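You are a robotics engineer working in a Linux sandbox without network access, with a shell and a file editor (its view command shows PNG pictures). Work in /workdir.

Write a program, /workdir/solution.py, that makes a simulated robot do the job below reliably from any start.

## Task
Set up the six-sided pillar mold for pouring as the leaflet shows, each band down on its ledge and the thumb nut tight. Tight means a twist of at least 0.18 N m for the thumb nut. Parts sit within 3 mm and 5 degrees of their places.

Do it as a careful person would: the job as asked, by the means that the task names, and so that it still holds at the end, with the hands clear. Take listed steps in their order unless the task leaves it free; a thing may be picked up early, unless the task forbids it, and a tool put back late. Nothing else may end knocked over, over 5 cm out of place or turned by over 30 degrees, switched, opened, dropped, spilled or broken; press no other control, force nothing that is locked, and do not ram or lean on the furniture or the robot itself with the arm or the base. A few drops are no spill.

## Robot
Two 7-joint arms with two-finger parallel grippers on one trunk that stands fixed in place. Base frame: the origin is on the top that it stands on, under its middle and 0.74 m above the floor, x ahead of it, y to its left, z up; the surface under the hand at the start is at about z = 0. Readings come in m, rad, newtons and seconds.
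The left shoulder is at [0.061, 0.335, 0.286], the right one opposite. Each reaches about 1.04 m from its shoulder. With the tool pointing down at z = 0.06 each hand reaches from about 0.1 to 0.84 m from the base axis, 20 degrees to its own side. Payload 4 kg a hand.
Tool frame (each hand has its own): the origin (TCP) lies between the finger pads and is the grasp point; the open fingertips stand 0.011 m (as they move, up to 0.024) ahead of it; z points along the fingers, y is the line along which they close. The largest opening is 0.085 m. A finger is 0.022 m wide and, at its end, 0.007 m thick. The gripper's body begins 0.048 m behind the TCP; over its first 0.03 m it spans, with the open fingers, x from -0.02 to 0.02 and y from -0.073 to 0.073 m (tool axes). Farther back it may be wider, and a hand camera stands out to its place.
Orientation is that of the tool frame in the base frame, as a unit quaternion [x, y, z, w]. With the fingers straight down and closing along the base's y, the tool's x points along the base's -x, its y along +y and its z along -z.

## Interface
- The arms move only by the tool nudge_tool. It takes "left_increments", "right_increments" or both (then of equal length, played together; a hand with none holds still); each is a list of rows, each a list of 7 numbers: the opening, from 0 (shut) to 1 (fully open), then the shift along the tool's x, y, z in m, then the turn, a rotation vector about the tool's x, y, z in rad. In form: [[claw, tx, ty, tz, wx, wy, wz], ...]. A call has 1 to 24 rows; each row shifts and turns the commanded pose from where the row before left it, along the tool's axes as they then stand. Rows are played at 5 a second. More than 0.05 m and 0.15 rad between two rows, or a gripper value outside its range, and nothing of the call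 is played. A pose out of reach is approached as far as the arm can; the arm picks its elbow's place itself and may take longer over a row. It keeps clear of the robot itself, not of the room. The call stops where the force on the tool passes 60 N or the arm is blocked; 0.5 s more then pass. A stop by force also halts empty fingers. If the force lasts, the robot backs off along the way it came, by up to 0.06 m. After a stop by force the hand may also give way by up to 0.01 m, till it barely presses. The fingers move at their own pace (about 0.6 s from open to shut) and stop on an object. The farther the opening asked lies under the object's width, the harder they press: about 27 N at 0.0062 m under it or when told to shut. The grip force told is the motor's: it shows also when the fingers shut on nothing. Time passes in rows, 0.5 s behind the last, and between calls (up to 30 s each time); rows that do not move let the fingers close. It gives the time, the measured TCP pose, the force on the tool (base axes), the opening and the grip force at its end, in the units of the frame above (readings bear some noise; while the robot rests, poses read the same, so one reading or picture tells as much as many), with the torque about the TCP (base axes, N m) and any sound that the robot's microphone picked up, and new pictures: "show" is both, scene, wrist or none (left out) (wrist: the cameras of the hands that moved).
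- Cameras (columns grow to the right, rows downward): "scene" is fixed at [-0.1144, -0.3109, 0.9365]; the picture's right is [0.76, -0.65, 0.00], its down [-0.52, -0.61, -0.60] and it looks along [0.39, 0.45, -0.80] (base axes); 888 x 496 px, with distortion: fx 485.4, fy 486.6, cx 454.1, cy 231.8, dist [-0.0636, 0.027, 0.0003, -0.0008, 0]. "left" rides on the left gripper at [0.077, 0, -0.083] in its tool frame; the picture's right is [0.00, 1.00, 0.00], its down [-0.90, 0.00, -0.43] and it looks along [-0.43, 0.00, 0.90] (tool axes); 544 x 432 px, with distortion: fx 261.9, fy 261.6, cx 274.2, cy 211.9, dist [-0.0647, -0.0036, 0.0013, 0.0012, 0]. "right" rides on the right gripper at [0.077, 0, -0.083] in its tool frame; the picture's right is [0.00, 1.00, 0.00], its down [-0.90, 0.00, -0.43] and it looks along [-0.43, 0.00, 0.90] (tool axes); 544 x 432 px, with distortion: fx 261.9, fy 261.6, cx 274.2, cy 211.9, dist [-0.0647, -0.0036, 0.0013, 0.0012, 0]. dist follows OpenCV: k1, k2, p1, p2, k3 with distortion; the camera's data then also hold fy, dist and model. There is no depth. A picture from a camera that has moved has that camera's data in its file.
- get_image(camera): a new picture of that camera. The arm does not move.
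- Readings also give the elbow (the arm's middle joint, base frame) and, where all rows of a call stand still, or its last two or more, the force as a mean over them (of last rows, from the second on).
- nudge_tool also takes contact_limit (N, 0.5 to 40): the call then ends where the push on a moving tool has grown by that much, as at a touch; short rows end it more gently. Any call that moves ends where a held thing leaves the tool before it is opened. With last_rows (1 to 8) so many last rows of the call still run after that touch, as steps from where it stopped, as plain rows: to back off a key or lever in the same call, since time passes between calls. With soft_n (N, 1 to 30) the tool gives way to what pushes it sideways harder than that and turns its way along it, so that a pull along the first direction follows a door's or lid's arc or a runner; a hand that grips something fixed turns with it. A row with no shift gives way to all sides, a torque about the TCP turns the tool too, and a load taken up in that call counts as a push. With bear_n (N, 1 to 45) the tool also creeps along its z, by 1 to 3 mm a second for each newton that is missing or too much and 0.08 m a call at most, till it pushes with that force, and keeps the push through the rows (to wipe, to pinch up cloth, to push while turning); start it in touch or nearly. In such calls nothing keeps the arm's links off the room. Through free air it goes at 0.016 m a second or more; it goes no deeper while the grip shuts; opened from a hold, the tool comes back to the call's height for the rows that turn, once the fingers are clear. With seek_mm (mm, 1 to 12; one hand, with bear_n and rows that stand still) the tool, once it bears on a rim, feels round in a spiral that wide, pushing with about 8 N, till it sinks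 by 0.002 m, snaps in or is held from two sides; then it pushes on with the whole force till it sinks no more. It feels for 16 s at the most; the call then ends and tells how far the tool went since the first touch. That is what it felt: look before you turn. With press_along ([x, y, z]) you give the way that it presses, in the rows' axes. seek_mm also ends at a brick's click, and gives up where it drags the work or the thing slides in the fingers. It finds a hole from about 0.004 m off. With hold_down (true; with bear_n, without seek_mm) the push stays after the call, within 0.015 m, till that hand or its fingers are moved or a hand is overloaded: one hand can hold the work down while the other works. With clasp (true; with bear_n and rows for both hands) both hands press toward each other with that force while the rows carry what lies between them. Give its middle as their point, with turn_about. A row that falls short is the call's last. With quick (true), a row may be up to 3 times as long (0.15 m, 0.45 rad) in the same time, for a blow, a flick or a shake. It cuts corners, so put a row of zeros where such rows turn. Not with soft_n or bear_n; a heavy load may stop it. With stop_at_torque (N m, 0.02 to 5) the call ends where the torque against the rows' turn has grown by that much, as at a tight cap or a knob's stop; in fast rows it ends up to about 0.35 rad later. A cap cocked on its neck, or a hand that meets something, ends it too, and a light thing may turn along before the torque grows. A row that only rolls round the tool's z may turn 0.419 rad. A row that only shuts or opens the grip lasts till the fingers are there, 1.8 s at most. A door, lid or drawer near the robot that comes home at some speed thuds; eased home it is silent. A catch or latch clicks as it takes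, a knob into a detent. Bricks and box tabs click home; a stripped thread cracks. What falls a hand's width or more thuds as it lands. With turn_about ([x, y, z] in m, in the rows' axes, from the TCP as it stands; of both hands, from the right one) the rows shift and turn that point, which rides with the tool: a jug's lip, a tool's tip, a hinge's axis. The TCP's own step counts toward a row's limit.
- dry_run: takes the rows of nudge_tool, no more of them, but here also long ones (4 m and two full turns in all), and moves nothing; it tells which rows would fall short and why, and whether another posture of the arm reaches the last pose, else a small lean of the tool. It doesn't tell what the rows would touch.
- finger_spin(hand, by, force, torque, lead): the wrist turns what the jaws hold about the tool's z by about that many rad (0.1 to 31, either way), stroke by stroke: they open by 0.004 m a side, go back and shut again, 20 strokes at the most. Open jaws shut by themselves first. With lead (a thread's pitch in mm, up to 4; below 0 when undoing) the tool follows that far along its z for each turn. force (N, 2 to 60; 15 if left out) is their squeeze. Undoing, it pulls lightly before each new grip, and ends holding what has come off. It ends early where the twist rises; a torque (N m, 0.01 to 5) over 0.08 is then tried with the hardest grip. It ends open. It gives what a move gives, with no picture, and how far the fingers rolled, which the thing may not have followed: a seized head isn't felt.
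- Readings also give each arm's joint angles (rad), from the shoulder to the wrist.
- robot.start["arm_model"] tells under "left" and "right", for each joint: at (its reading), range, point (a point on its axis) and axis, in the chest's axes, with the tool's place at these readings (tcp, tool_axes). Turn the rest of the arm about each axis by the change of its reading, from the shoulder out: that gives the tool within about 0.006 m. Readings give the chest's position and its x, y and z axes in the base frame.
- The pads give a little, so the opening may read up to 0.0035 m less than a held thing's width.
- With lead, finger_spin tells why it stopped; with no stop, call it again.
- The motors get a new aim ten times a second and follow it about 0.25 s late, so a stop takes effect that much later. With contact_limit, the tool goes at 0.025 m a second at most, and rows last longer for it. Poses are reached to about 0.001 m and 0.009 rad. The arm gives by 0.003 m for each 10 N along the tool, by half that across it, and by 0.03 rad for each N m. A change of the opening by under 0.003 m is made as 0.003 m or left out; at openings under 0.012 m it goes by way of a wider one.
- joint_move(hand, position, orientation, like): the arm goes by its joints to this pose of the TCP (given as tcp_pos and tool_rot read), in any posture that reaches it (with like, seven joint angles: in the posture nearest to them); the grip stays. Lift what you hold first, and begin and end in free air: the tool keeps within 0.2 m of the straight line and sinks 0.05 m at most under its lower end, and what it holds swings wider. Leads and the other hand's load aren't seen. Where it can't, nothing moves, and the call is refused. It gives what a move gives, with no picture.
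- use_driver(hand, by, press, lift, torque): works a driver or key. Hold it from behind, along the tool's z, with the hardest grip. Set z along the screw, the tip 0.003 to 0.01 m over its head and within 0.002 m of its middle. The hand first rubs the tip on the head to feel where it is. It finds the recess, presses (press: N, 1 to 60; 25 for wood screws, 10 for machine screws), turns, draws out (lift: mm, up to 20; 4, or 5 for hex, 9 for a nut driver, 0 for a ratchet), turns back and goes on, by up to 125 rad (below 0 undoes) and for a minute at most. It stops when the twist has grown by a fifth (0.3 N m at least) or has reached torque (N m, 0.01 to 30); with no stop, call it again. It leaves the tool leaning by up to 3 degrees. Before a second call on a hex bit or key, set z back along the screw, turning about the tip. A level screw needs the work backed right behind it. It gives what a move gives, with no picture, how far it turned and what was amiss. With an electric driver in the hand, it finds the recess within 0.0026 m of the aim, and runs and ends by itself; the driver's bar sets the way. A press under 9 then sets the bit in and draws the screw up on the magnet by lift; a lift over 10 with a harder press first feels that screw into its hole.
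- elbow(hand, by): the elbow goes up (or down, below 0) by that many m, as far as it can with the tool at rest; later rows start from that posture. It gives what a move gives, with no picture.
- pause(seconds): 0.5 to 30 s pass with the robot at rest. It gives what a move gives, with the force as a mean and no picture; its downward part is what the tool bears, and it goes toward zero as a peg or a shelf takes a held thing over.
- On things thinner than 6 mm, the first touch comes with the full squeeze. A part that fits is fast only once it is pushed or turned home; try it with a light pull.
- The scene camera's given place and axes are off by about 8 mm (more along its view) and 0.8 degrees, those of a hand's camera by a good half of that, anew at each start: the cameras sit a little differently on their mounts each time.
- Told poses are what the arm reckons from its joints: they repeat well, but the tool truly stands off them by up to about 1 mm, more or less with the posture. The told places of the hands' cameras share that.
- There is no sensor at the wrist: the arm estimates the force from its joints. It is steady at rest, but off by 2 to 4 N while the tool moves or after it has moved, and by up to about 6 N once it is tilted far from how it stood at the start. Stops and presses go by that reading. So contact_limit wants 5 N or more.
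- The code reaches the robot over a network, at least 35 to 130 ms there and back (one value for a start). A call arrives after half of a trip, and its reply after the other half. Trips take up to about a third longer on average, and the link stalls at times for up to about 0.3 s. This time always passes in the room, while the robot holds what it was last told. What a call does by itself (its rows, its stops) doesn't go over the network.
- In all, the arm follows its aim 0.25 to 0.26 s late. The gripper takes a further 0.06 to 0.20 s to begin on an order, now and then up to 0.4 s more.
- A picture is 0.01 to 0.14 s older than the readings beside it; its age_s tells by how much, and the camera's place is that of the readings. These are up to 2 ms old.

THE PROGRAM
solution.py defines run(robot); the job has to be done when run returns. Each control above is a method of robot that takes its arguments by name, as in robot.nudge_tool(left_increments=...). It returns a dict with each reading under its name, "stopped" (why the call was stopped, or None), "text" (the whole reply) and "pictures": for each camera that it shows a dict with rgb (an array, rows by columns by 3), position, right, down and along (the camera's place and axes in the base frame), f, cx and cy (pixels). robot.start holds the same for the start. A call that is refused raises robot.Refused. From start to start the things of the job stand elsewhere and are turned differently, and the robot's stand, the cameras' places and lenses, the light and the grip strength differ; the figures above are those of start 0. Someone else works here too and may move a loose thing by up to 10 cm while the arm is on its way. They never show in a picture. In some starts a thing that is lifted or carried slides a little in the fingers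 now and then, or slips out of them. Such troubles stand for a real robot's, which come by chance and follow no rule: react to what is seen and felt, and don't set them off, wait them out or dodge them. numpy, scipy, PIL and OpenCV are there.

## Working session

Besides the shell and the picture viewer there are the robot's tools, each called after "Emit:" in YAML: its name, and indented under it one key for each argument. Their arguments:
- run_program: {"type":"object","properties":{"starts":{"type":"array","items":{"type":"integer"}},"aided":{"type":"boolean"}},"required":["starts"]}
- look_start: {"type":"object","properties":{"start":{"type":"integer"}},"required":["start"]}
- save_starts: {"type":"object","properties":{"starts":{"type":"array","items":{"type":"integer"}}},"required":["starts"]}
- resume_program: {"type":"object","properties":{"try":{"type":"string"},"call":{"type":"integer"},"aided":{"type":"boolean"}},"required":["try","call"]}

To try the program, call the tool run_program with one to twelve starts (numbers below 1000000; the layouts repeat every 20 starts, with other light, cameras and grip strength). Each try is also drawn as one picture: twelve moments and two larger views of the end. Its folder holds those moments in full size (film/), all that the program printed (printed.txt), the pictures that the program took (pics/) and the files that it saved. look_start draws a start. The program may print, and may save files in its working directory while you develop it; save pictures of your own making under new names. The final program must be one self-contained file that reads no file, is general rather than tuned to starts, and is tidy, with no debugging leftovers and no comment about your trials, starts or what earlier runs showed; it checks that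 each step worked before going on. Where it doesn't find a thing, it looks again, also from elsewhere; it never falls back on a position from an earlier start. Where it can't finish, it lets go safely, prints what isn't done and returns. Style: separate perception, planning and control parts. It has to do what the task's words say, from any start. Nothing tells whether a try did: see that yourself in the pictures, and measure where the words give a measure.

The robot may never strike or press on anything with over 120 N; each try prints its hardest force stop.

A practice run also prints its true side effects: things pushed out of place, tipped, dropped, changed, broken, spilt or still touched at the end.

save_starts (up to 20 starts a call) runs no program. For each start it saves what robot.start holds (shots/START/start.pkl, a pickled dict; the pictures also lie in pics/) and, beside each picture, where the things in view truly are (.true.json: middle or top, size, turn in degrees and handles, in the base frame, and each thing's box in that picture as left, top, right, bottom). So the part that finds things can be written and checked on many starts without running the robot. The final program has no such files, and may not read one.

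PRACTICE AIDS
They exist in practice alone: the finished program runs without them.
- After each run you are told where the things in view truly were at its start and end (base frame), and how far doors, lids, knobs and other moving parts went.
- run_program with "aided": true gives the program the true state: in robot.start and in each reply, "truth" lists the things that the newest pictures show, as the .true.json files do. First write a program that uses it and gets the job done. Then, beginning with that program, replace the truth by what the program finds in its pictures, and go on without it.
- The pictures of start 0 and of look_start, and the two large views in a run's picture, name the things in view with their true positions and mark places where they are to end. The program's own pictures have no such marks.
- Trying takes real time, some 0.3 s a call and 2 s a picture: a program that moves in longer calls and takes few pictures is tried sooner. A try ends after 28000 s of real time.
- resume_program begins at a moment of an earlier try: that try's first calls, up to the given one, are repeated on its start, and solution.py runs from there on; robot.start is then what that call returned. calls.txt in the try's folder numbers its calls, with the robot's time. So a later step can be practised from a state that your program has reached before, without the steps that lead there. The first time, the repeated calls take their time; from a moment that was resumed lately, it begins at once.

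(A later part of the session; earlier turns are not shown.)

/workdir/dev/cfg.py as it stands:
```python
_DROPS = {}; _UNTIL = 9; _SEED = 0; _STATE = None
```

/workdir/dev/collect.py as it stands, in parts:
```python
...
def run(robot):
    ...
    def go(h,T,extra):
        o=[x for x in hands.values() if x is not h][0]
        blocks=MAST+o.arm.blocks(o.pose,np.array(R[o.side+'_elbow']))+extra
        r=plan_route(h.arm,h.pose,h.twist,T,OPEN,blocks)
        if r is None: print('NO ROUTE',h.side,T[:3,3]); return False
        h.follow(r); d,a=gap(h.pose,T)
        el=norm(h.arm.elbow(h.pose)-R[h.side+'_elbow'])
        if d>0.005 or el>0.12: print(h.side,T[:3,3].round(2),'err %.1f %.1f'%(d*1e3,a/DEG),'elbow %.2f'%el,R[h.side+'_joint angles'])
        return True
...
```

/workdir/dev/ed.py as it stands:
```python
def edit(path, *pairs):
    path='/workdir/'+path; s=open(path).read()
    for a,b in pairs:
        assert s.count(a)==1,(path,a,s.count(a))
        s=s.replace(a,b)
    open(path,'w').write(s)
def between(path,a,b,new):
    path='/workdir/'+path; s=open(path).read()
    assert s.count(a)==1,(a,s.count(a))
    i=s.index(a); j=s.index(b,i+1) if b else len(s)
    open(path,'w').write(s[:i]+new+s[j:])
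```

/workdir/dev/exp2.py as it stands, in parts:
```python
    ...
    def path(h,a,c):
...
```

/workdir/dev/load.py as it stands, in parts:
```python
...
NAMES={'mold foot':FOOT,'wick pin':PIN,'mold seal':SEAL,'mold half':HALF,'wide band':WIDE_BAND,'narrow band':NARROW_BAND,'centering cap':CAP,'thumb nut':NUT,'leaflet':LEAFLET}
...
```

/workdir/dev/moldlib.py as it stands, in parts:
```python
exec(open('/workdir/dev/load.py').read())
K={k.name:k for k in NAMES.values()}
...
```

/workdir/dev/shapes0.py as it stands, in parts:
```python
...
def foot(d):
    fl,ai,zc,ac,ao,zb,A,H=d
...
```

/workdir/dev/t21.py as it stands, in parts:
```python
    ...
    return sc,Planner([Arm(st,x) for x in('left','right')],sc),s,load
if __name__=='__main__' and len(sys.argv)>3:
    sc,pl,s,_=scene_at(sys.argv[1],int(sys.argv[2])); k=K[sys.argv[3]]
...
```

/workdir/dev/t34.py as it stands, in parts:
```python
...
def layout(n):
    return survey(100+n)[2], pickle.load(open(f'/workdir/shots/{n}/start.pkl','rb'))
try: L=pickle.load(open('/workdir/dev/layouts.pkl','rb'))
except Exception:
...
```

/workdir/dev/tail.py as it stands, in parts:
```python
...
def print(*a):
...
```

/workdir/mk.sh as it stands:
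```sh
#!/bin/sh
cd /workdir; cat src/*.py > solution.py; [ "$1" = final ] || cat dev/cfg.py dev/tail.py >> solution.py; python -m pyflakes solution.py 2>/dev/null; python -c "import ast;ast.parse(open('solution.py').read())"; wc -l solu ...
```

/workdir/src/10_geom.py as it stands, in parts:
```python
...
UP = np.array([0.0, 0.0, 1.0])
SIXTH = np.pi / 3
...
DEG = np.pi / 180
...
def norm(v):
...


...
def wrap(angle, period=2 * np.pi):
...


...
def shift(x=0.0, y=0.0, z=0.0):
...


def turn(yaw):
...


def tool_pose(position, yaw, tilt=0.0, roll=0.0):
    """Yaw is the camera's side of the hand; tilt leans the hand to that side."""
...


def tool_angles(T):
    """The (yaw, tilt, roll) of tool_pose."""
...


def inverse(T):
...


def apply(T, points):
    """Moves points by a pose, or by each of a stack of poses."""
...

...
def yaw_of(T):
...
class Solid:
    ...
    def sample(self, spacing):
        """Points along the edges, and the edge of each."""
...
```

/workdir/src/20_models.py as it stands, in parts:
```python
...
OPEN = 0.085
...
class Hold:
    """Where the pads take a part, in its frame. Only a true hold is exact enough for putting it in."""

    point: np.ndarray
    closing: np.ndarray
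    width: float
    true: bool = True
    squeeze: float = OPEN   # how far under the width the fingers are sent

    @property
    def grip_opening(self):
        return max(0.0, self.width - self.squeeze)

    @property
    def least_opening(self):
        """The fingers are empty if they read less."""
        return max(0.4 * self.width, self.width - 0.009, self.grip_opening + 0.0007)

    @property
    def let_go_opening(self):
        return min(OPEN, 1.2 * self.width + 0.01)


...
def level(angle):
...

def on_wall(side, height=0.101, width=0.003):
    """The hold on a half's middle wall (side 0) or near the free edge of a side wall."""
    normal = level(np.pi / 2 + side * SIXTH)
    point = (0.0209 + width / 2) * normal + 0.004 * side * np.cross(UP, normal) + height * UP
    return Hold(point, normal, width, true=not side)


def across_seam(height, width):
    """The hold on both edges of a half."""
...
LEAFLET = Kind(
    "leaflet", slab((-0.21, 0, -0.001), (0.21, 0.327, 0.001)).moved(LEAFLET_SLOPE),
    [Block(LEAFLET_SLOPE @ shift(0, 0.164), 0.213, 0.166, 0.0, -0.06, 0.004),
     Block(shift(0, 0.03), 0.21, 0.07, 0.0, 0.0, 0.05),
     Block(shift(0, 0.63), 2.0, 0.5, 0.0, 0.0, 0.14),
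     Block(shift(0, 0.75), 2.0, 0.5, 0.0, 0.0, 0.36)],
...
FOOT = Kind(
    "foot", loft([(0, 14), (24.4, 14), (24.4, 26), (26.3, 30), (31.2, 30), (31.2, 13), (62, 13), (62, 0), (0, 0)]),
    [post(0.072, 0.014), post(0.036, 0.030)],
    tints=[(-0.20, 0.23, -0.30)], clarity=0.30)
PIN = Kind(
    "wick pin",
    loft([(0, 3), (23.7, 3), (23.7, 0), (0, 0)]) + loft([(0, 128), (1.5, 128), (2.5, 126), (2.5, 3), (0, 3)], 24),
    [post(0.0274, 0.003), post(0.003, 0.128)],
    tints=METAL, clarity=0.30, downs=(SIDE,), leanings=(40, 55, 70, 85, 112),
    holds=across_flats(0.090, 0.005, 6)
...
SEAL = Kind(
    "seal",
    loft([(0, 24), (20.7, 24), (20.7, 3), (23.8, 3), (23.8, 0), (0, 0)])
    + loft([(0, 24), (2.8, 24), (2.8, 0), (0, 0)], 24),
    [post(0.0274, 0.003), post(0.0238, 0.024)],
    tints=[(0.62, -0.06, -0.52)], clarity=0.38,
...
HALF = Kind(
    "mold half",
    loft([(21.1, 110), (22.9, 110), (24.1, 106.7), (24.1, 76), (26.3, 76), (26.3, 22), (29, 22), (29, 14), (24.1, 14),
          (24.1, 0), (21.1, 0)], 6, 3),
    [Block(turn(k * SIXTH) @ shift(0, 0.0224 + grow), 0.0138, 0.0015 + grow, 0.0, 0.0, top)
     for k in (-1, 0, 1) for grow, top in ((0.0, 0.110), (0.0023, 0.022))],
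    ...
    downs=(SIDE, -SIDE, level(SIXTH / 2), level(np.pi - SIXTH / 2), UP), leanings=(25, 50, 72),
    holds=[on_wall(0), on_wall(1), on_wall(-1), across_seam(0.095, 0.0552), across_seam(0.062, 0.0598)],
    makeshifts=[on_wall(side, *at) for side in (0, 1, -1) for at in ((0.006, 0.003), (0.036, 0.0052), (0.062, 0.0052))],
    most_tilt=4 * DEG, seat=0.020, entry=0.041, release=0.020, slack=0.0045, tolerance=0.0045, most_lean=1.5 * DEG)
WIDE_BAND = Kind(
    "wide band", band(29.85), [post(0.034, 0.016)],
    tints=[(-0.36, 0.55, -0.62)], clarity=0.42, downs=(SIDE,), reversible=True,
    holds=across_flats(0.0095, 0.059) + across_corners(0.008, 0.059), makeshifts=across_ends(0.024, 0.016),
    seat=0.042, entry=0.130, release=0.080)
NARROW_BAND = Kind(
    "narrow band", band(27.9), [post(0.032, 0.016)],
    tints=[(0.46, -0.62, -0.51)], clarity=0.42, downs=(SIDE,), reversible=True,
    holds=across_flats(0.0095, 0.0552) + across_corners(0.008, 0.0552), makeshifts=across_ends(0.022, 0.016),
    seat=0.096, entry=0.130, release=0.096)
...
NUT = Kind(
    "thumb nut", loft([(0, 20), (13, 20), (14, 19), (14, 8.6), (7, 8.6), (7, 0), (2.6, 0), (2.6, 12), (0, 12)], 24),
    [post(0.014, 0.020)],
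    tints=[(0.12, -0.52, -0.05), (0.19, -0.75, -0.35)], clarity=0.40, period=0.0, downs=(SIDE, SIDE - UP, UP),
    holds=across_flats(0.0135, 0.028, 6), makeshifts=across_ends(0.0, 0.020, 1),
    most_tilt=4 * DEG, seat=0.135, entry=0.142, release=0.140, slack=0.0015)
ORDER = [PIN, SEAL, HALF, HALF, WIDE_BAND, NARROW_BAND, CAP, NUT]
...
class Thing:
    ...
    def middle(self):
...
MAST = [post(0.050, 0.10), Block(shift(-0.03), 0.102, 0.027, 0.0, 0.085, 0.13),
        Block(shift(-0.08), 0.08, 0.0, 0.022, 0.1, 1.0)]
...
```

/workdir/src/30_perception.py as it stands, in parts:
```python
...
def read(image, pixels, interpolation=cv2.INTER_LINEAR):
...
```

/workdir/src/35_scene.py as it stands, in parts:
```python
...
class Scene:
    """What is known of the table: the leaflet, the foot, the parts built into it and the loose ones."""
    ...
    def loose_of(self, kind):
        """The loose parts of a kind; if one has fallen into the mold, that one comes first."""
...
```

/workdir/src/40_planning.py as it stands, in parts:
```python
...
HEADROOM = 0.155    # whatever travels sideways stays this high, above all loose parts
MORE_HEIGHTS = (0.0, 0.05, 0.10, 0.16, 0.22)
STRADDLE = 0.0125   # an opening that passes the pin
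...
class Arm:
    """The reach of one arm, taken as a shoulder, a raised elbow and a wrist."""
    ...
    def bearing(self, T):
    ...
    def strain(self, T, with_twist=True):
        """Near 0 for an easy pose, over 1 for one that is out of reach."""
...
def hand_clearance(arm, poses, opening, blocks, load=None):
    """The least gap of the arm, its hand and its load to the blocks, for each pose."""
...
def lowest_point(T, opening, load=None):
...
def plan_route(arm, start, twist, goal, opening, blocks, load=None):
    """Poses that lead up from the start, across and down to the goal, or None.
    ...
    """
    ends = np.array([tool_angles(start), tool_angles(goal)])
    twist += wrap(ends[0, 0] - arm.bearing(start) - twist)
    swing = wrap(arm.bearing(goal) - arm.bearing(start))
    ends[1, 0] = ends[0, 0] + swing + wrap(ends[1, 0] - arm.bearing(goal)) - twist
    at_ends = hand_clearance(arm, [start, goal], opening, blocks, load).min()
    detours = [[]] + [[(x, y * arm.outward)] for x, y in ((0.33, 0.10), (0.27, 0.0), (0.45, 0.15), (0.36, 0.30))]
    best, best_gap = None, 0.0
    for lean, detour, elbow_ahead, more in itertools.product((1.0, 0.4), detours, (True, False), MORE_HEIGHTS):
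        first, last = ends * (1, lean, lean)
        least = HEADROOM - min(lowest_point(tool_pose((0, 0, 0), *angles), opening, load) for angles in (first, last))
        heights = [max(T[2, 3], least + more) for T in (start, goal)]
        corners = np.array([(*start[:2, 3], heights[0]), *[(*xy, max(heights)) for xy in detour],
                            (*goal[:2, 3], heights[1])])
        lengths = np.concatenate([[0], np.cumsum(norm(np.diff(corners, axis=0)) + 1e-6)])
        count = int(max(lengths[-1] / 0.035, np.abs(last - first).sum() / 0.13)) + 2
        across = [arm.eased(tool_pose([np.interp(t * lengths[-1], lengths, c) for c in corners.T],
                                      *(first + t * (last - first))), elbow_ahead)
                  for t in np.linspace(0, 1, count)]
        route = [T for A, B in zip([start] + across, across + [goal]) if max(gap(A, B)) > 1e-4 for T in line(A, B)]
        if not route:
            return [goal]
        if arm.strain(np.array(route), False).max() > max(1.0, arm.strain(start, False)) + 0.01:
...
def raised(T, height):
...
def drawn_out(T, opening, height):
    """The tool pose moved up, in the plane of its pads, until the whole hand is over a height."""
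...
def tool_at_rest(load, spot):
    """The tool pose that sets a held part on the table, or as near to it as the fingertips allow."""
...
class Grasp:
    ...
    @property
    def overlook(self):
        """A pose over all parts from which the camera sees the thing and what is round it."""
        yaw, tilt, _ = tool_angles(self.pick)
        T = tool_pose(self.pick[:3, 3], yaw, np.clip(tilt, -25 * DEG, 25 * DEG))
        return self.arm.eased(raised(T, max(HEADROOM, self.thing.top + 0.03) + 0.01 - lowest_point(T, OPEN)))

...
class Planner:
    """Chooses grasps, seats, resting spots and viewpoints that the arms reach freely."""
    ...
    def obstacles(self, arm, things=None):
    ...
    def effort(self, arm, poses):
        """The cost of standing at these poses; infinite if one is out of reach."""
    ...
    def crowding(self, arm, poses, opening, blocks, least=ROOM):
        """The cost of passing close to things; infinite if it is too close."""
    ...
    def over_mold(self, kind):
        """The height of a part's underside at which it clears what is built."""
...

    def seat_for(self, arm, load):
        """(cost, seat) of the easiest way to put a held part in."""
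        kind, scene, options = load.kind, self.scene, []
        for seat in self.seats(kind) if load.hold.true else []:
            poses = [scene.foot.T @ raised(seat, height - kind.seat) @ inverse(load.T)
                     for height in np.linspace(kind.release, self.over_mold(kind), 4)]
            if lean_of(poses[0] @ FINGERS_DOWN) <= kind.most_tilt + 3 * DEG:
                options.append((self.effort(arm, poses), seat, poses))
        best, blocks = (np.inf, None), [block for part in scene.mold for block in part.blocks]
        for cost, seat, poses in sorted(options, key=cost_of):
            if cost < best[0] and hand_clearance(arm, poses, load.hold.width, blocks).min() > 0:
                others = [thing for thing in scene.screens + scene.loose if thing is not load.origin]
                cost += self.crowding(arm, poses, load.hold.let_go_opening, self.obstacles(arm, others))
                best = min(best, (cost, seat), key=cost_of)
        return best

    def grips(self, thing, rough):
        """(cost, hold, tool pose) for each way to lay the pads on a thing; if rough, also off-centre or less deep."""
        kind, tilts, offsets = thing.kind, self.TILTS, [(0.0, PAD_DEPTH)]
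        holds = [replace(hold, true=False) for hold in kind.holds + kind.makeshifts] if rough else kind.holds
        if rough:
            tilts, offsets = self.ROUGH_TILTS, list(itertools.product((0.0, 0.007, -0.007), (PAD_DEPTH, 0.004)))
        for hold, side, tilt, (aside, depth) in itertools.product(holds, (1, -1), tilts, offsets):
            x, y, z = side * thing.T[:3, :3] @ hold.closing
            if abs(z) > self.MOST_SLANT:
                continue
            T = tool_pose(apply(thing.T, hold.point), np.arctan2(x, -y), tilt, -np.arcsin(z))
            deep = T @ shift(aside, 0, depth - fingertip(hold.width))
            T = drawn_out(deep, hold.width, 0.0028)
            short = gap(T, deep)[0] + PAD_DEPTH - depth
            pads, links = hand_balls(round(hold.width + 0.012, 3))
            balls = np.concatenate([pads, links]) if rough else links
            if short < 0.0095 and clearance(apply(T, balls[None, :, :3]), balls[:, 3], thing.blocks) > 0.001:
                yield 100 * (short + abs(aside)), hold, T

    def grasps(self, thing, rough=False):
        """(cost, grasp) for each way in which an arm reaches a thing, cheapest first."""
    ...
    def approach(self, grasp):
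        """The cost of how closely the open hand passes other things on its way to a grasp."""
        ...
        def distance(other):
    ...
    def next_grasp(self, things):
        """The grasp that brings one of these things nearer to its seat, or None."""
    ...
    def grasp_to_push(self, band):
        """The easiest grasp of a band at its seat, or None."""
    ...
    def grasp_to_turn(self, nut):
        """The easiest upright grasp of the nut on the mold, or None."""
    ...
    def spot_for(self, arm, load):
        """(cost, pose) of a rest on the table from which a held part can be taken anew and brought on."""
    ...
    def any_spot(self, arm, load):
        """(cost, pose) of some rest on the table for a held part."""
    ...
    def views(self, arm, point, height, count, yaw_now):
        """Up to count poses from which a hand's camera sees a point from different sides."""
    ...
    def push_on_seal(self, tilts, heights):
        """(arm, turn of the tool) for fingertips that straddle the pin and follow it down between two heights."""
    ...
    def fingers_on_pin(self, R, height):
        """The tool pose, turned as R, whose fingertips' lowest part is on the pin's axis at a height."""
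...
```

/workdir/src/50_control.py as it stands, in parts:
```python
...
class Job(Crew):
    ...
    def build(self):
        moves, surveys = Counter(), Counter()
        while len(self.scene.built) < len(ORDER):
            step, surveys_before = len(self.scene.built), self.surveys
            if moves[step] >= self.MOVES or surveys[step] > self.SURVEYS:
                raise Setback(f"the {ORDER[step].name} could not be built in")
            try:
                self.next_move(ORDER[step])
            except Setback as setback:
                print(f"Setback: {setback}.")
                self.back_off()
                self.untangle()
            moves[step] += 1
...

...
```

View /workdir/dev/o.png

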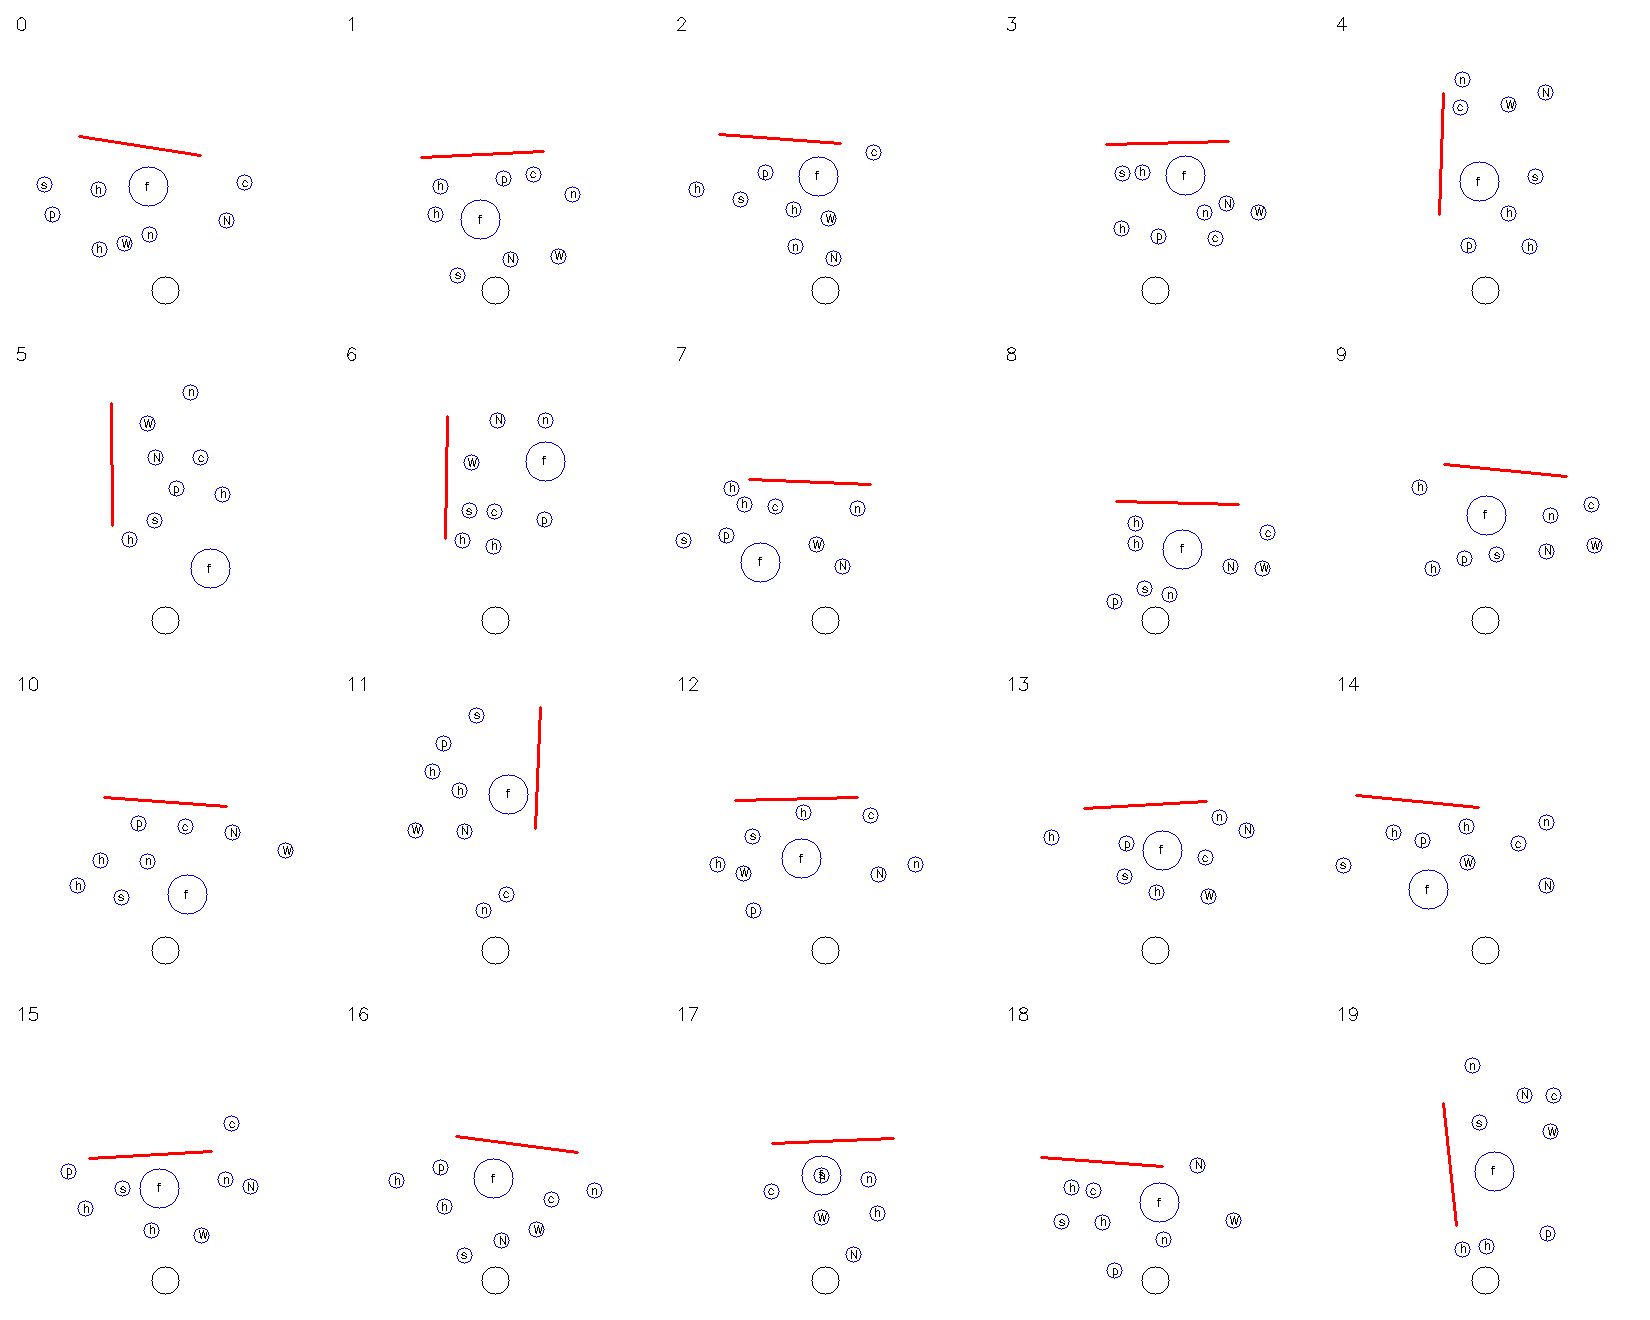

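```bash
cd /workdir; export OMP_NUM_THREADS=1; cat > dev/t50.py <<'E'
# kinematic dry run of the plan on perturbed layouts: first last
exec(open('/workdir/dev/load.py').read())
K={k.name:k for k in NAMES.values()}
LAY=pickle.load(open('/workdir/dev/layouts.pkl','rb')); LAY.pop(17)
def variant(seed):
    r=np.random.default_rng(seed); n=r.choice(sorted(LAY)); m=r.choice([1,-1]); sc=Scene(); sc.calibrated=True
    L=dict(LAY[n][:2]); d=r.uniform(-.015,.015,2)
    def put(T,yaw): return shift(T[0,3]+d[0],m*T[1,3]+d[1])@turn(yaw)
    y=yaw_of(L['leaflet']); sc.leaflet=Thing(LEAFLET,put(L['leaflet'],y if m>0 else np.pi-y))
    sc.foot=Thing(FOOT,put(L['foot'],r.uniform(0,6.3)))
    parts=LAY[n][2:]
    for _ in range(300):
        sc.loose=[Thing(K[parts[i][0]],put(T,r.uniform(0,6.3))) for i,(_,T) in zip(r.permutation(8),parts)]
        for t in sc.loose:
            if t.kind is HALF: t.T=t.T@shift(0,-0.0142)
        pts=[apply(t.T,t.kind.solid.sample(0.01)[0]) for t in sc.loose]
        if all(min(b.distance(p).min() for b in MAST+[b for o in sc.things if o is not t for b in o.blocks])>0.02 for t,p in zip(sc.loose,pts)): break
    else: return None
    st=pickle.load(open(f'/workdir/shots/{n}/start.pkl','rb'))
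    return n,m,sc,Planner([Arm(st,x) for x in('left','right')],sc)
def play(sc,pl):
    notes=[]; at={}
    def go(arm,goal,opening,load,what):
        start=at.get(arm,arm.rest); at[arm]=goal
        tw=wrap(tool_angles(start)[0]-arm.bearing(start))
        if plan_route(arm,start,tw,goal,opening,pl.obstacles(arm),load) is None: notes.append('NO ROUTE '+what)
    for kind in ORDER:
        for move in range(6):
            g=pl.next_grasp(sc.loose_of(kind))
            if not g: return notes+['FAIL no grasp %s %s'%(kind.name,sc.loose_of(kind)[0].middle.round(3))]
            go(g.arm,g.overlook,OPEN,None,'overlook '+kind.name); go(g.arm,g.near,g.opening,None,'near '+kind.name)
            sc.loose.remove(g.thing); at[g.arm]=raised(g.pick,0.03); load=g.load
            seat=pl.seat_for(g.arm,load)[1] if load.kind is kind else None
            if seat is not None: break
            spot=pl.spot_for(g.arm,load)[1] if load.kind is kind else None
            if spot is None: spot=pl.any_spot(g.arm,load)[1]
            if spot is None: return notes+['FAIL no spot '+kind.name]
            notes.append('aside %s for %s'%(load.kind.name,kind.name))
            go(g.arm,raised(tool_at_rest(load,spot),0.03),load.hold.width,load,'aside '+kind.name)
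            at[g.arm]=drawn_out(at[g.arm],OPEN,HEADROOM); sc.loose.append(Thing(load.kind,spot))
        else: return notes+['FAIL loop '+kind.name]
        go(g.arm,sc.foot.T@seat@shift(z=pl.over_mold(kind)-kind.seat)@inverse(load.T),load.hold.width,load,'mold '+kind.name)
        if kind is SEAL:
            for tilts,top,end in (((0.0,),0.168,0.105),((-30*DEG,30*DEG),0.112,SEAL.seat+0.024)):
                arm,R=pl.push_on_seal(tilts,(top,end))
                if not arm: notes.append('FAIL push seal %s'%(tilts,))
                else: go(arm,raised(pl.fingers_on_pin(R,0.168),0.02),OPEN,None,'push')
        if kind in (WIDE_BAND,NARROW_BAND) and not pl.grasp_to_push(Thing(kind,sc.foot.T@seat)): notes.append('no push '+kind.name)
        if kind is NUT and not pl.grasp_to_turn(Thing(NUT,sc.foot.T@seat)): notes.append('no turn')
        if max(len(pl.views(a,apply(sc.foot.T,(0,0,0.07)),0.19,2,0.0)) for a in pl.arms)<2: notes.append('few views')
        sc.built.append(Thing(kind,seat))
    return notes
if __name__=='__main__' and len(sys.argv)>2:
    for seed in range(int(sys.argv[1]),int(sys.argv[2])):
        v=variant(seed)
        if v:
            t0=time.time(); print(seed,v[0],v[1],play(*v[2:]),'%.0fs'%(time.time()-t0),flush=True)
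E
timeout 570 python dev/t50.py 0 200 > /tmp/t50.txt 2>&1; wc -l /tmp/t50.txt; grep -v '\[\]' /tmp/t50.txt | cut -c1-250; tail -3 /tmp/t50.txt
```

```text
75 /tmp/t50.txt
1 8 -1 ['NO ROUTE mold wick pin'] 11s
6 8 -1 ['NO ROUTE mold seal', 'aside mold half for mold half'] 12s
9 8 -1 ['NO ROUTE mold narrow band', 'aside thumb nut for thumb nut'] 17s
10 14 -1 ['aside mold half for mold half'] 10s
14 2 -1 ['aside thumb nut for thumb nut'] 10s
15 18 -1 ['aside mold half for mold half'] 10s
17 14 -1 ['aside mold half for mold half'] 5s
21 5 -1 ['aside mold half for mold half'] 5s
22 14 1 ['aside mold half for mold half'] 6s
23 0 -1 ['aside thumb nut for thumb nut'] 9s
24 7 1 ['aside mold half for mold half'] 7s
36 7 1 ['aside mold half for mold half'] 7s
41 12 -1 ['aside mold half for mold half'] 8s
42 1 -1 ['aside thumb nut for thumb nut'] 12s
43 9 -1 ['aside thumb nut for thumb nut'] 6s
45 18 -1 ['aside thumb nut for thumb nut'] 12s
46 9 -1 ['aside mold half for mold half'] 5s
50 14 -1 ['aside mold half for mold half'] 5s
51 7 -1 ['aside mold half for mold half', 'aside thumb nut for thumb nut'] 15s
53 14 1 ['aside mold half for mold half'] 5s
59 14 -1 ['aside mold half for mold half'] 6s
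61 8 1 ['aside mold half for mold half'] 14s
62 8 -1 ['aside thumb nut for thumb nut'] 19s
63 8 -1 ['aside mold half for mold half'] 14s
66 18 -1 ['aside mold half for mold half'] 8s
67 14 1 ['aside mold half for mold half'] 6s
69 1 -1 ['aside thumb nut for thumb nut'] 11s
70 12 1 ['aside mold half for mold half'] 6s
71 19 1 ['aside mold half for mold half'] 9s
72 19 -1 ['aside mold half for mold half'] 11s
73 15 1 ['aside mold half for mold half'] 5s
72 19 -1 ['aside mold half for mold half'] 11s
73 15 1 ['aside mold half for mold half'] 5s
74 3 -1 [] 6s
```

```bash
cd /workdir; export OMP_NUM_THREADS=1; cat > dev/t51.py <<'E'
import sys; A=sys.argv[1:]; sys.argv=sys.argv[:1]
exec(open('/workdir/dev/t50.py').read())
_pr=plan_route
def plan_route(arm,start,tw,goal,opening,blocks,load=None):
    r=_pr(arm,start,tw,goal,opening,blocks,load)
    if r is None:
        print(' none',arm.side,start[:3,3],tool_angles(start)/DEG,'->',goal[:3,3],tool_angles(goal)/DEG,'ends',hand_clearance(arm,[start,goal],opening,blocks,load),'strain',arm.strain(start),arm.strain(goal))
        up=[raised(start,h) for h in np.arange(0,0.2,0.02)]
        print('   up',hand_clearance(arm,up,opening,blocks,load),'bare',hand_clearance(arm,up,opening,blocks))
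        up=raised(start,HEADROOM-lowest_point(start,opening,load)); print('   after back off', _pr(arm,up,tw,goal,opening,blocks,load) is not None)
    return r
for seed in map(int,A):
    v=variant(seed); print(seed,play(*v[2:]))
E
python dev/t51.py 1 6 9
```

```text
 none right [0.193 0.359 0.137] [130.354  -8.      0.   ] -> [0.257 0.082 0.151] [72.428 -8.     0.   ] ends [0.023 0.014] strain 0.9082293932710787 0.3742724500122599
   up [0.023 0.023 0.022 0.021 0.02  0.02  0.019 0.018 0.017 0.004] bare [0.023 0.023 0.022 0.021 0.02  0.02  0.019 0.018 0.017 0.004]
   after back off False
1 ['NO ROUTE mold wick pin']
 none right [0.084 0.051 0.058] [61.831 16.     0.   ] -> [0.236 0.094 0.184] [135.18  16.     0.  ] ends [0.018 0.014] strain 0.4854213893289137 0.6369190345469716
   up [ 0.018  0.012 -0.    -0.003 -0.003  0.002  0.02   0.024  0.025  0.025] bare [0.018 0.022 0.021 0.021 0.021 0.022 0.023 0.024 0.025 0.025]
   after back off True
6 ['NO ROUTE mold seal', 'aside mold half for mold half']
 none left [ 0.103 -0.033  0.055] [-14.331   8.      0.   ] -> [0.238 0.096 0.181] [-79.339   8.      0.   ] ends [0.01  0.026] strain 0.512210881772467 0.5146509267867685
   up [ 0.01   0.019  0.001 -0.002 -0.002  0.001  0.02   0.028  0.028  0.028] bare [0.01  0.019 0.023 0.025 0.025 0.026 0.028 0.028 0.028 0.028]
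   after back off True
9 ['NO ROUTE mold narrow band', 'aside thumb nut for thumb nut']
```

```bash
cd /workdir; export OMP_NUM_THREADS=1; cat > dev/t52.py <<'E'
import sys; A=sys.argv[1:]; sys.argv=sys.argv[:1]
exec(open('/workdir/dev/t50.py').read())
n,m,sc,pl=variant(1)
print(sc.foot.T[:3,3],sc.leaflet.T[:3,3],yaw_of(sc.leaflet.T)/DEG,[(t.kind.name,t.middle.round(2)) for t in sc.loose])
g=pl.next_grasp(sc.loose_of(PIN)); sc.loose.remove(g.thing); load=g.load; arm=g.arm
seat=pl.seat_for(arm,load)[1]; goal=sc.foot.T@seat@shift(z=pl.over_mold(PIN)-PIN.seat)@inverse(load.T)
B=pl.obstacles(arm)
for h in np.arange(0,0.3,0.04):
    T=raised(goal,h); gaps=[hand_clearance(arm,T,0.005,[b],load)[0] for b in B]; print('goal+%.2f'%h,np.argmin(gaps),min(gaps).round(3),arm.strain(T,False).round(2))
start=raised(g.pick,0.03)
for h in np.arange(0,0.3,0.04):
    T=raised(start,h); gaps=[hand_clearance(arm,T,0.005,[b],load)[0] for b in B]; print('start+%.2f'%h,np.argmin(gaps),min(gaps).round(3),arm.strain(T,False).round(2))
_hc=hand_clearance; cnt=[0]
def hand_clearance(arm,poses,opening,blocks,load=None):
    r=_hc(arm,poses,opening,blocks,load)
    if len(r)>3 and cnt[0]<12:
        cnt[0]+=1; i=r.argmin(); gaps=[_hc(arm,poses[i],opening,[b],load)[0] for b in blocks]
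        print(len(r),i,r.min().round(3),np.argmin(gaps),poses[i][:3,3],tool_angles(poses[i])/DEG)
    return r
plan_route(arm,start,wrap(tool_angles(start)[0]-arm.bearing(start)),goal,0.005,B,load)
for a in pl.arms: print(a.side,[ (round(c,1),round(pl.approach(x),1),round(pl.seat_for(a,x.load)[0],1)) for c,x in pl.grasps(g.thing) if x.arm is a and x.load.hold.true][:8])
E
python dev/t52.py
```

```text
[0.257 0.084 0.   ] [0.514 0.069 0.   ] -88.72878620180362 [('wick pin', array([0.19, 0.36, 0.06])), ('mold half', array([0.2 , 0.25, 0.06])), ('seal', array([0.1 , 0.04, 0.01])), ('wide band', array([ 0.12, -0.05,  0.01])), ('centering cap', array([ 0.08, -0.15,  0.01])), ('mold half', array([0.31, 0.38, 0.05])), ('thumb nut', array([ 0.28, -0.08,  0.01])), ('narrow band', array([ 0.35, -0.08,  0.01]))]
goal+0.00 13 0.014 0.37
goal+0.04 13 0.054 0.44
goal+0.08 13 0.094 0.5
goal+0.12 2 0.119 0.56
goal+0.16 2 0.118 0.63
goal+0.20 2 0.118 0.69
goal+0.24 2 0.118 0.76
goal+0.28 2 0.118 0.83
start+0.00 3 0.023 0.91
start+0.04 4 0.022 0.95
start+0.08 4 0.02 1.0
start+0.12 4 0.019 1.06
start+0.16 4 0.017 1.13
start+0.20 5 -0.009 1.21
start+0.24 5 -0.029 1.29
start+0.28 5 -0.033 1.38
16 3 -0.006 4 [0.185 0.325 0.262] [130.354  -8.      0.   ]
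19 4 -0.023 4 [0.179 0.302 0.312] [130.354  -8.      0.   ]
22 6 -0.033 4 [0.172 0.273 0.362] [130.354  -8.      0.   ]
24 5 -0.032 4 [0.17  0.263 0.351] [130.354  -8.      0.   ]
16 3 -0.006 4 [0.185 0.325 0.262] [130.354  -8.      0.   ]
19 4 -0.023 4 [0.179 0.302 0.312] [130.354  -8.      0.   ]
22 6 -0.033 4 [0.172 0.273 0.362] [130.354  -8.      0.   ]
24 5 -0.032 4 [0.17  0.263 0.351] [130.354  -8.      0.   ]
27 3 -0.006 4 [0.185 0.325 0.262] [130.354  -8.      0.   ]
30 4 -0.023 4 [0.179 0.302 0.312] [130.354  -8.      0.   ]
33 6 -0.033 4 [0.172 0.273 0.362] [130.354  -8.      0.   ]
35 5 -0.032 4 [0.17  0.263 0.351] [130.354  -8.      0.   ]
left [(np.float64(2.5), 0.0, np.float64(2.1)), (np.float64(2.6), 0.0, np.float64(2.1)), (np.float64(2.6), 0.0, np.float64(2.1)), (np.float64(3.0), 0.0, np.float64(2.1)), (np.float64(3.1), 0.0, np.float64(2.1)), (np.float64(3.1), 0.0, np.float64(2.1)), (np.float64(3.4), inf, inf), (np.float64(3.4), 0.0, inf)]
right [(np.float64(1.0), inf, np.float64(0.6)), (np.float64(1.1), inf, np.float64(0.6)), (np.float64(1.2), inf, np.float64(0.6)), (np.float64(1.3), np.float64(0.4), np.float64(0.6)), (np.float64(1.3), np.float64(inf), np.float64(0.6)), (np.float64(1.4), inf, np.float64(1.3)), (np.float64(1.4), inf, np.float64(1.3)), (np.float64(1.5), inf, np.float64(1.3))]
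```

```bash
cd /workdir; export OMP_NUM_THREADS=1; grep -n "itertools.product((1.0, 0.4)" src/40_planning.py && python - <<'E'
import sys; sys.path.insert(0,'dev')
from ed import *
edit('src/40_planning.py',
('''    for lean, detour, elbow_ahead, more in itertools.product((1.0, 0.4), detours, (True, False), MORE_HEIGHTS):
''','''    variants = itertools.product((0.0, 0.04), (1.0, 0.4), detours, (True, False), MORE_HEIGHTS)
    for step_ahead, lean, detour, elbow_ahead, more in variants:
'''),
('''        corners = np.array([(*start[:2, 3], heights[0]), *[(*xy, max(heights)) for xy in detour],
                            (*goal[:2, 3], heights[1])])
''','''        corners = np.array([(start[0, 3] + step_ahead, start[1, 3], heights[0]),
                            *[(*xy, max(heights)) for xy in detour], (*goal[:2, 3], heights[1])])
'''))
edit('src/50_control.py',('''                print(f"Setback: {setback}.")
''','''                print(f"Setback: {setback}.")
                self.regrip |= isinstance(setback, Missed)
'''))
E
python dev/t51.py 1 6 9; timeout 500 python dev/t50.py 75 300 > /tmp/t50b.txt 2>&1; wc -l /tmp/t50b.txt; grep  'NO\|FAIL\|no \|few\|Error' /tmp/t50b.txt | cut -c1-250
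```

```text
129:    for lean, detour, elbow_ahead, more in itertools.product((1.0, 0.4), detours, (True, False), MORE_HEIGHTS):
1 []
6 ['aside mold half for mold half']
9 ['aside thumb nut for thumb nut']
49 /tmp/t50b.txt
```

```bash
cd /workdir; export OMP_NUM_THREADS=1; python - <<'E'
import sys; sys.path.insert(0,'dev')
from ed import *
edit('dev/t50.py',("d=r.uniform(-.015,.015,2)\n","d=r.uniform(-.015,.015,2); G=np.eye(4)\n    if seed>=1000: d=r.uniform(-1,1,2)*(0.04,0.07); G=turn(r.uniform(-6,6)*DEG)\n"),("return shift(T[0,3]+d[0]","return G@shift(T[0,3]+d[0]"),
("    parts=LAY[n][2:]\n","    parts=LAY[n][2:]\n    if norm(sc.foot.T[:2,3])<0.19: return None\n"))
E
timeout 2400 python dev/t50.py 1000 1300 > /tmp/t50c.txt 2>&1; wc -l /tmp/t50c.txt; grep  'NO\|FAIL\|no \|few\|Error' /tmp/t50c.txt | cut -c1-250
```

```text
Still running in the background as job /tmp/bash_jobs.1000/f48d7c3cb56e (pid 27871).
```

```bash
wc -l /tmp/t50c.txt; grep  'NO\|FAIL\|no \|few\|Error' /tmp/t50c.txt | cut -c1-250
```

```text
64 /tmp/t50c.txt
1011 5 1 ['aside mold half for mold half', 'aside mold half for mold half', 'aside mold half for mold half', 'aside mold half for mold half', 'aside mold half for mold half', 'aside mold half for mold half', 'FAIL loop mold half'] 361s
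1030 7 1 ['aside mold half for mold half', 'aside mold half for mold half', 'aside mold half for mold half', 'aside mold half for mold half', 'aside mold half for mold half', 'aside mold half for mold half', 'FAIL loop mold half'] 310s
```

```bash
cd /workdir; export OMP_NUM_THREADS=1; cat > dev/t53.py <<'E'
import sys; A=sys.argv[1:]; sys.argv=sys.argv[:1]
exec(open('/workdir/dev/t50.py').read())
for seed in map(int,A):
    n,m,sc,pl=variant(seed)
    print(seed,sc.foot.T[:3,3],yaw_of(sc.foot.T)/DEG,sc.leaflet.T[:3,3],yaw_of(sc.leaflet.T)/DEG)
    sc.built=[Thing(PIN,shift(z=PIN.seat)),Thing(SEAL,shift(z=SEAL.seat))]; sc.loose=[]
    half=Thing(HALF,shift(0.4,0,0))
    for arm in pl.arms:
        for k in range(6):
            row=[]
            for side in (0,np.pi):
                T=sc.foot.T@shift(z=HALF.seat)@turn(k*SIXTH)
                P=[tool_pose(apply(raised(T,h),HALF.holds[0].point),yaw_of(T)+side) for h in (0.0,0.136)]
                row.append((arm.strain(np.array(P)).round(2),hand_clearance(arm,P,0.0136,pl.obstacles(arm,sc.screens)).round(3)))
            print(arm.side,k,row)
E
python dev/t53.py 1011 1030
```

```text
1011 [ 0.138 -0.215  0.   ] 150.04678461682892 [0.506 0.214 0.   ] -0.7722975710456238
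left 0 [(array([0.85, 0.85]), array([-0.007, -0.009])), (array([0.56, 0.75]), array([-0.007, -0.009]))]
left 1 [(array([0.57, 0.75]), array([-0.025, -0.026])), (array([0.75, 0.75]), array([-0.011, -0.013]))]
left 2 [(array([0.54, 0.73]), array([0.022, 0.017])), (array([1.14, 1.14]), array([0.014, 0.012]))]
left 3 [(array([0.52, 0.71]), array([0.031, 0.034])), (array([0.87, 0.87]), array([0.031, 0.034]))]
left 4 [(array([0.76, 0.76]), array([0.009, 0.011])), (array([0.52, 0.7 ]), array([0.008, 0.01 ]))]
left 5 [(array([1.17, 1.17]), array([-0.015, -0.013])), (array([0.54, 0.72]), array([-0.019, -0.023]))]
right 0 [(array([1.28, 0.78]), array([-0.007, -0.007])), (array([1.28, 0.78]), array([-0.007, -0.007]))]
right 1 [(array([1.24, 1.09]), array([-0.025, -0.022])), (array([1.24, 0.76]), array([-0.009,  0.041]))]
right 2 [(array([1.18, 0.93]), array([0.022, 0.022])), (array([1.18, 0.71]), array([0.017, 0.057]))]
right 3 [(array([1.15, 0.69]), array([0.038, 0.038])), (array([1.15, 0.69]), array([0.038, 0.038]))]
right 4 [(array([1.18, 0.72]), array([0.011, 0.06 ])), (array([1.18, 0.98]), array([0.01, 0.01]))]
right 5 [(array([1.25, 0.76]), array([-0.013,  0.038])), (array([1.25, 1.03]), array([-0.019, -0.017]))]
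1030 [0.193 0.299 0.   ] 109.03191364865513 [0.573 0.14  0.   ] -89.62023191483537
left 0 [(array([1.29, 0.88]), array([0.004, 0.004])), (array([1.29, 0.78]), array([-0.013,  0.014]))]
left 1 [(array([1.23, 1.12]), array([-0.023, -0.021])), (array([1.23, 0.74]), array([-0.002,  0.047]))]
left 2 [(array([1.17, 0.75]), array([0.036, 0.036])), (array([1.17, 0.71]), array([0.036, 0.036]))]
left 3 [(array([1.18, 0.71]), array([0.03, 0.04])), (array([1.18, 0.8 ]), array([0.04, 0.04]))]
left 4 [(array([1.24, 0.75]), array([-0.001,  0.043])), (array([1.24, 1.18]), array([-0.031, -0.024]))]
left 5 [(array([1.29, 0.79]), array([-0.006,  0.003])), (array([1.29, 0.81]), array([0.003, 0.003]))]
right 0 [(array([0.7 , 0.89]), array([-0.007, -0.011])), (array([1.02, 1.02]), array([-0.016, -0.023]))]
right 1 [(array([0.65, 0.84]), array([-0.023, -0.026])), (array([0.65, 0.84]), array([-0.004, -0.01 ]))]
right 2 [(array([1.02, 1.02]), array([0.031, 0.026])), (array([0.7 , 0.89]), array([0.031, 0.026]))]
right 3 [(array([0.99, 0.99]), array([0.028, 0.02 ])), (array([0.8 , 0.98]), array([0.029, 0.023]))]
right 4 [(array([0.84, 1.02]), array([-0.004, -0.01 ])), (array([0.84, 1.02]), array([-0.031, -0.037]))]
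right 5 [(array([0.79, 0.97]), array([-0.01 , -0.016])), (array([1., 1.]), array([-0.01 , -0.016]))]
```

```bash
wc -l /tmp/t50c.txt; grep  'NO\|FAIL\|no \|few\|Error' /tmp/t50c.txt | sed "s/'aside mold half for mold half', //g" | cut -c1-250
```

```text
124 /tmp/t50c.txt
1011 5 1 ['FAIL loop mold half'] 361s
1030 7 1 ['FAIL loop mold half'] 310s
1102 7 -1 ['FAIL loop mold half'] 196s
```

```bash
cd /workdir; export OMP_NUM_THREADS=1; cp -r src dev/old/src_054; python - <<'E'
import sys; sys.path.insert(0,'dev')
from ed import *
edit('src/20_models.py',
('''    squeeze: float = OPEN   # how far under the width the fingers are sent
''','''    squeeze: float = OPEN   # how far under the width the fingers are sent
    cost: float = 0.0       # for a hold that is second choice
'''),
('''def on_wall(side, height=0.101, width=0.003):
    """The hold on a half's middle wall (side 0) or near the free edge of a side wall."""
    normal = level(np.pi / 2 + side * SIXTH)
    point = (0.0209 + width / 2) * normal + 0.004 * side * np.cross(UP, normal) + height * UP
    return Hold(point, normal, width, true=not side)
''','''def on_wall(side, height=0.101, width=0.003, **options):
    """The hold on a half's middle wall (side 0) or on one of its side walls."""
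    normal = level(np.pi / 2 + side * SIXTH)
    return Hold((0.0209 + width / 2) * normal + height * UP, normal, width, **options)


def near_edge(side, *at):
    """The hold on a side wall, moved towards its free edge."""
    hold = on_wall(side, *at)
    return replace(hold, point=hold.point + 0.004 * side * np.cross(UP, hold.closing), true=False)
'''),
('''    holds=[on_wall(0), on_wall(1), on_wall(-1), across_seam(0.095, 0.0552), across_seam(0.062, 0.0598)],
    makeshifts=[on_wall(side, *at) for side in (0, 1, -1) for at in ((0.006, 0.003), (0.036, 0.0052), (0.062, 0.0052))],
''','''    holds=[on_wall(0), on_wall(1, cost=1.5), on_wall(-1, cost=1.5), near_edge(1), near_edge(-1),
           across_seam(0.095, 0.0552), across_seam(0.062, 0.0598)],
    makeshifts=[near_edge(side, *at) for side in (0, 1, -1)
                for at in ((0.006, 0.003), (0.036, 0.0052), (0.062, 0.0052))],
'''))
edit('src/40_planning.py',('yield 100 * (short + abs(aside)), hold, T','yield hold.cost + 100 * (short + abs(aside)), hold, T'))
edit('dev/t50.py',("        go(g.arm,sc.foot.T@seat","        if load.hold.cost: notes.append('side')\n        go(g.arm,sc.foot.T@seat"))
E
for s in 1011 1030 1102 10 15 17 21 22 24; do timeout 200 python dev/t50.py $s $((s+1)); done; cat /tmp/t50b.txt | grep -c 'aside mold half'
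```

```text
Still running in the background as job /tmp/bash_jobs.1000/1554cea9bbf0 (pid 28599).
```

```bash
sleep 100; cat /tmp/bash_jobs.1000/1554cea9bbf0/stdout /tmp/bash_jobs.1000/1554cea9bbf0/stderr | cut -c1-250
```

```text
10 14 -1 ['side'] 12s
15 18 -1 ['aside mold half for mold half'] 13s
17 14 -1 ['side'] 5s
21 5 -1 ['aside mold half for mold half'] 5s
22 14 1 ['side'] 5s
24 7 1 ['aside mold half for mold half'] 8s
11
```

```bash
cd /workdir; export OMP_NUM_THREADS=1; python - <<'E'
import sys; sys.path.insert(0,'dev')
from ed import *
edit('src/40_planning.py',
('''    def seat_for(self, arm, load):
''','''    def leaves_room(self, kind, seat):
        """Unless this is the first half, yes; else whether a hand could then lower the other by one of its walls."""
        if kind is not HALF or any(part.kind is HALF for part in self.scene.built):
            return True
        for sixth, arm, yaw in itertools.product((3, 2, 4), self.arms, (0.0, np.pi)):
            wall, blocks = self.scene.foot.T @ seat @ turn(sixth * SIXTH), self.obstacles(arm, self.scene.screens)
            low = tool_pose(apply(wall, HALF.holds[0].point), yaw_of(wall) + yaw)
            poses = [low, raised(low, self.over_mold(HALF) - HALF.seat)]
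            if self.effort(arm, poses) + self.crowding(arm, poses, STRADDLE, blocks) < np.inf:
                return True
        return False

    def seat_for(self, arm, load):
'''),
('''            if cost < best[0] and hand_clearance(arm, poses, load.hold.width, blocks).min() > 0:
''','''            if (cost < best[0] and hand_clearance(arm, poses, load.hold.width, blocks).min() > 0
                    and self.leaves_room(kind, seat)):
'''))
edit('src/40_planning.py',('''"""Unless this is the first half, yes; else whether a hand could then lower the other by one of its walls."""''','''"""Whether a seat suits the next step: a hand has to get at the place opposite the first half."""'''))
E
for s in 1011 1030 1102; do timeout 180 python dev/t50.py $s $((s+1)); done
```

```text
1011 5 1 ['side'] 20s
1102 7 -1 ['aside mold half for mold half', 'side', 'aside mold half for mold half', 'side', 'aside thumb nut for thumb nut'] 20s
```

```bash
cd /workdir; echo '_DROPS = {}; _UNTIL = 4; _SEED = 0; _STATE = None; HALF.holds[0].cost = 6.0' > dev/cfg.py; ./mk.sh; awk 'length>120' src/*.py
```

```text
2514 solution.py
```

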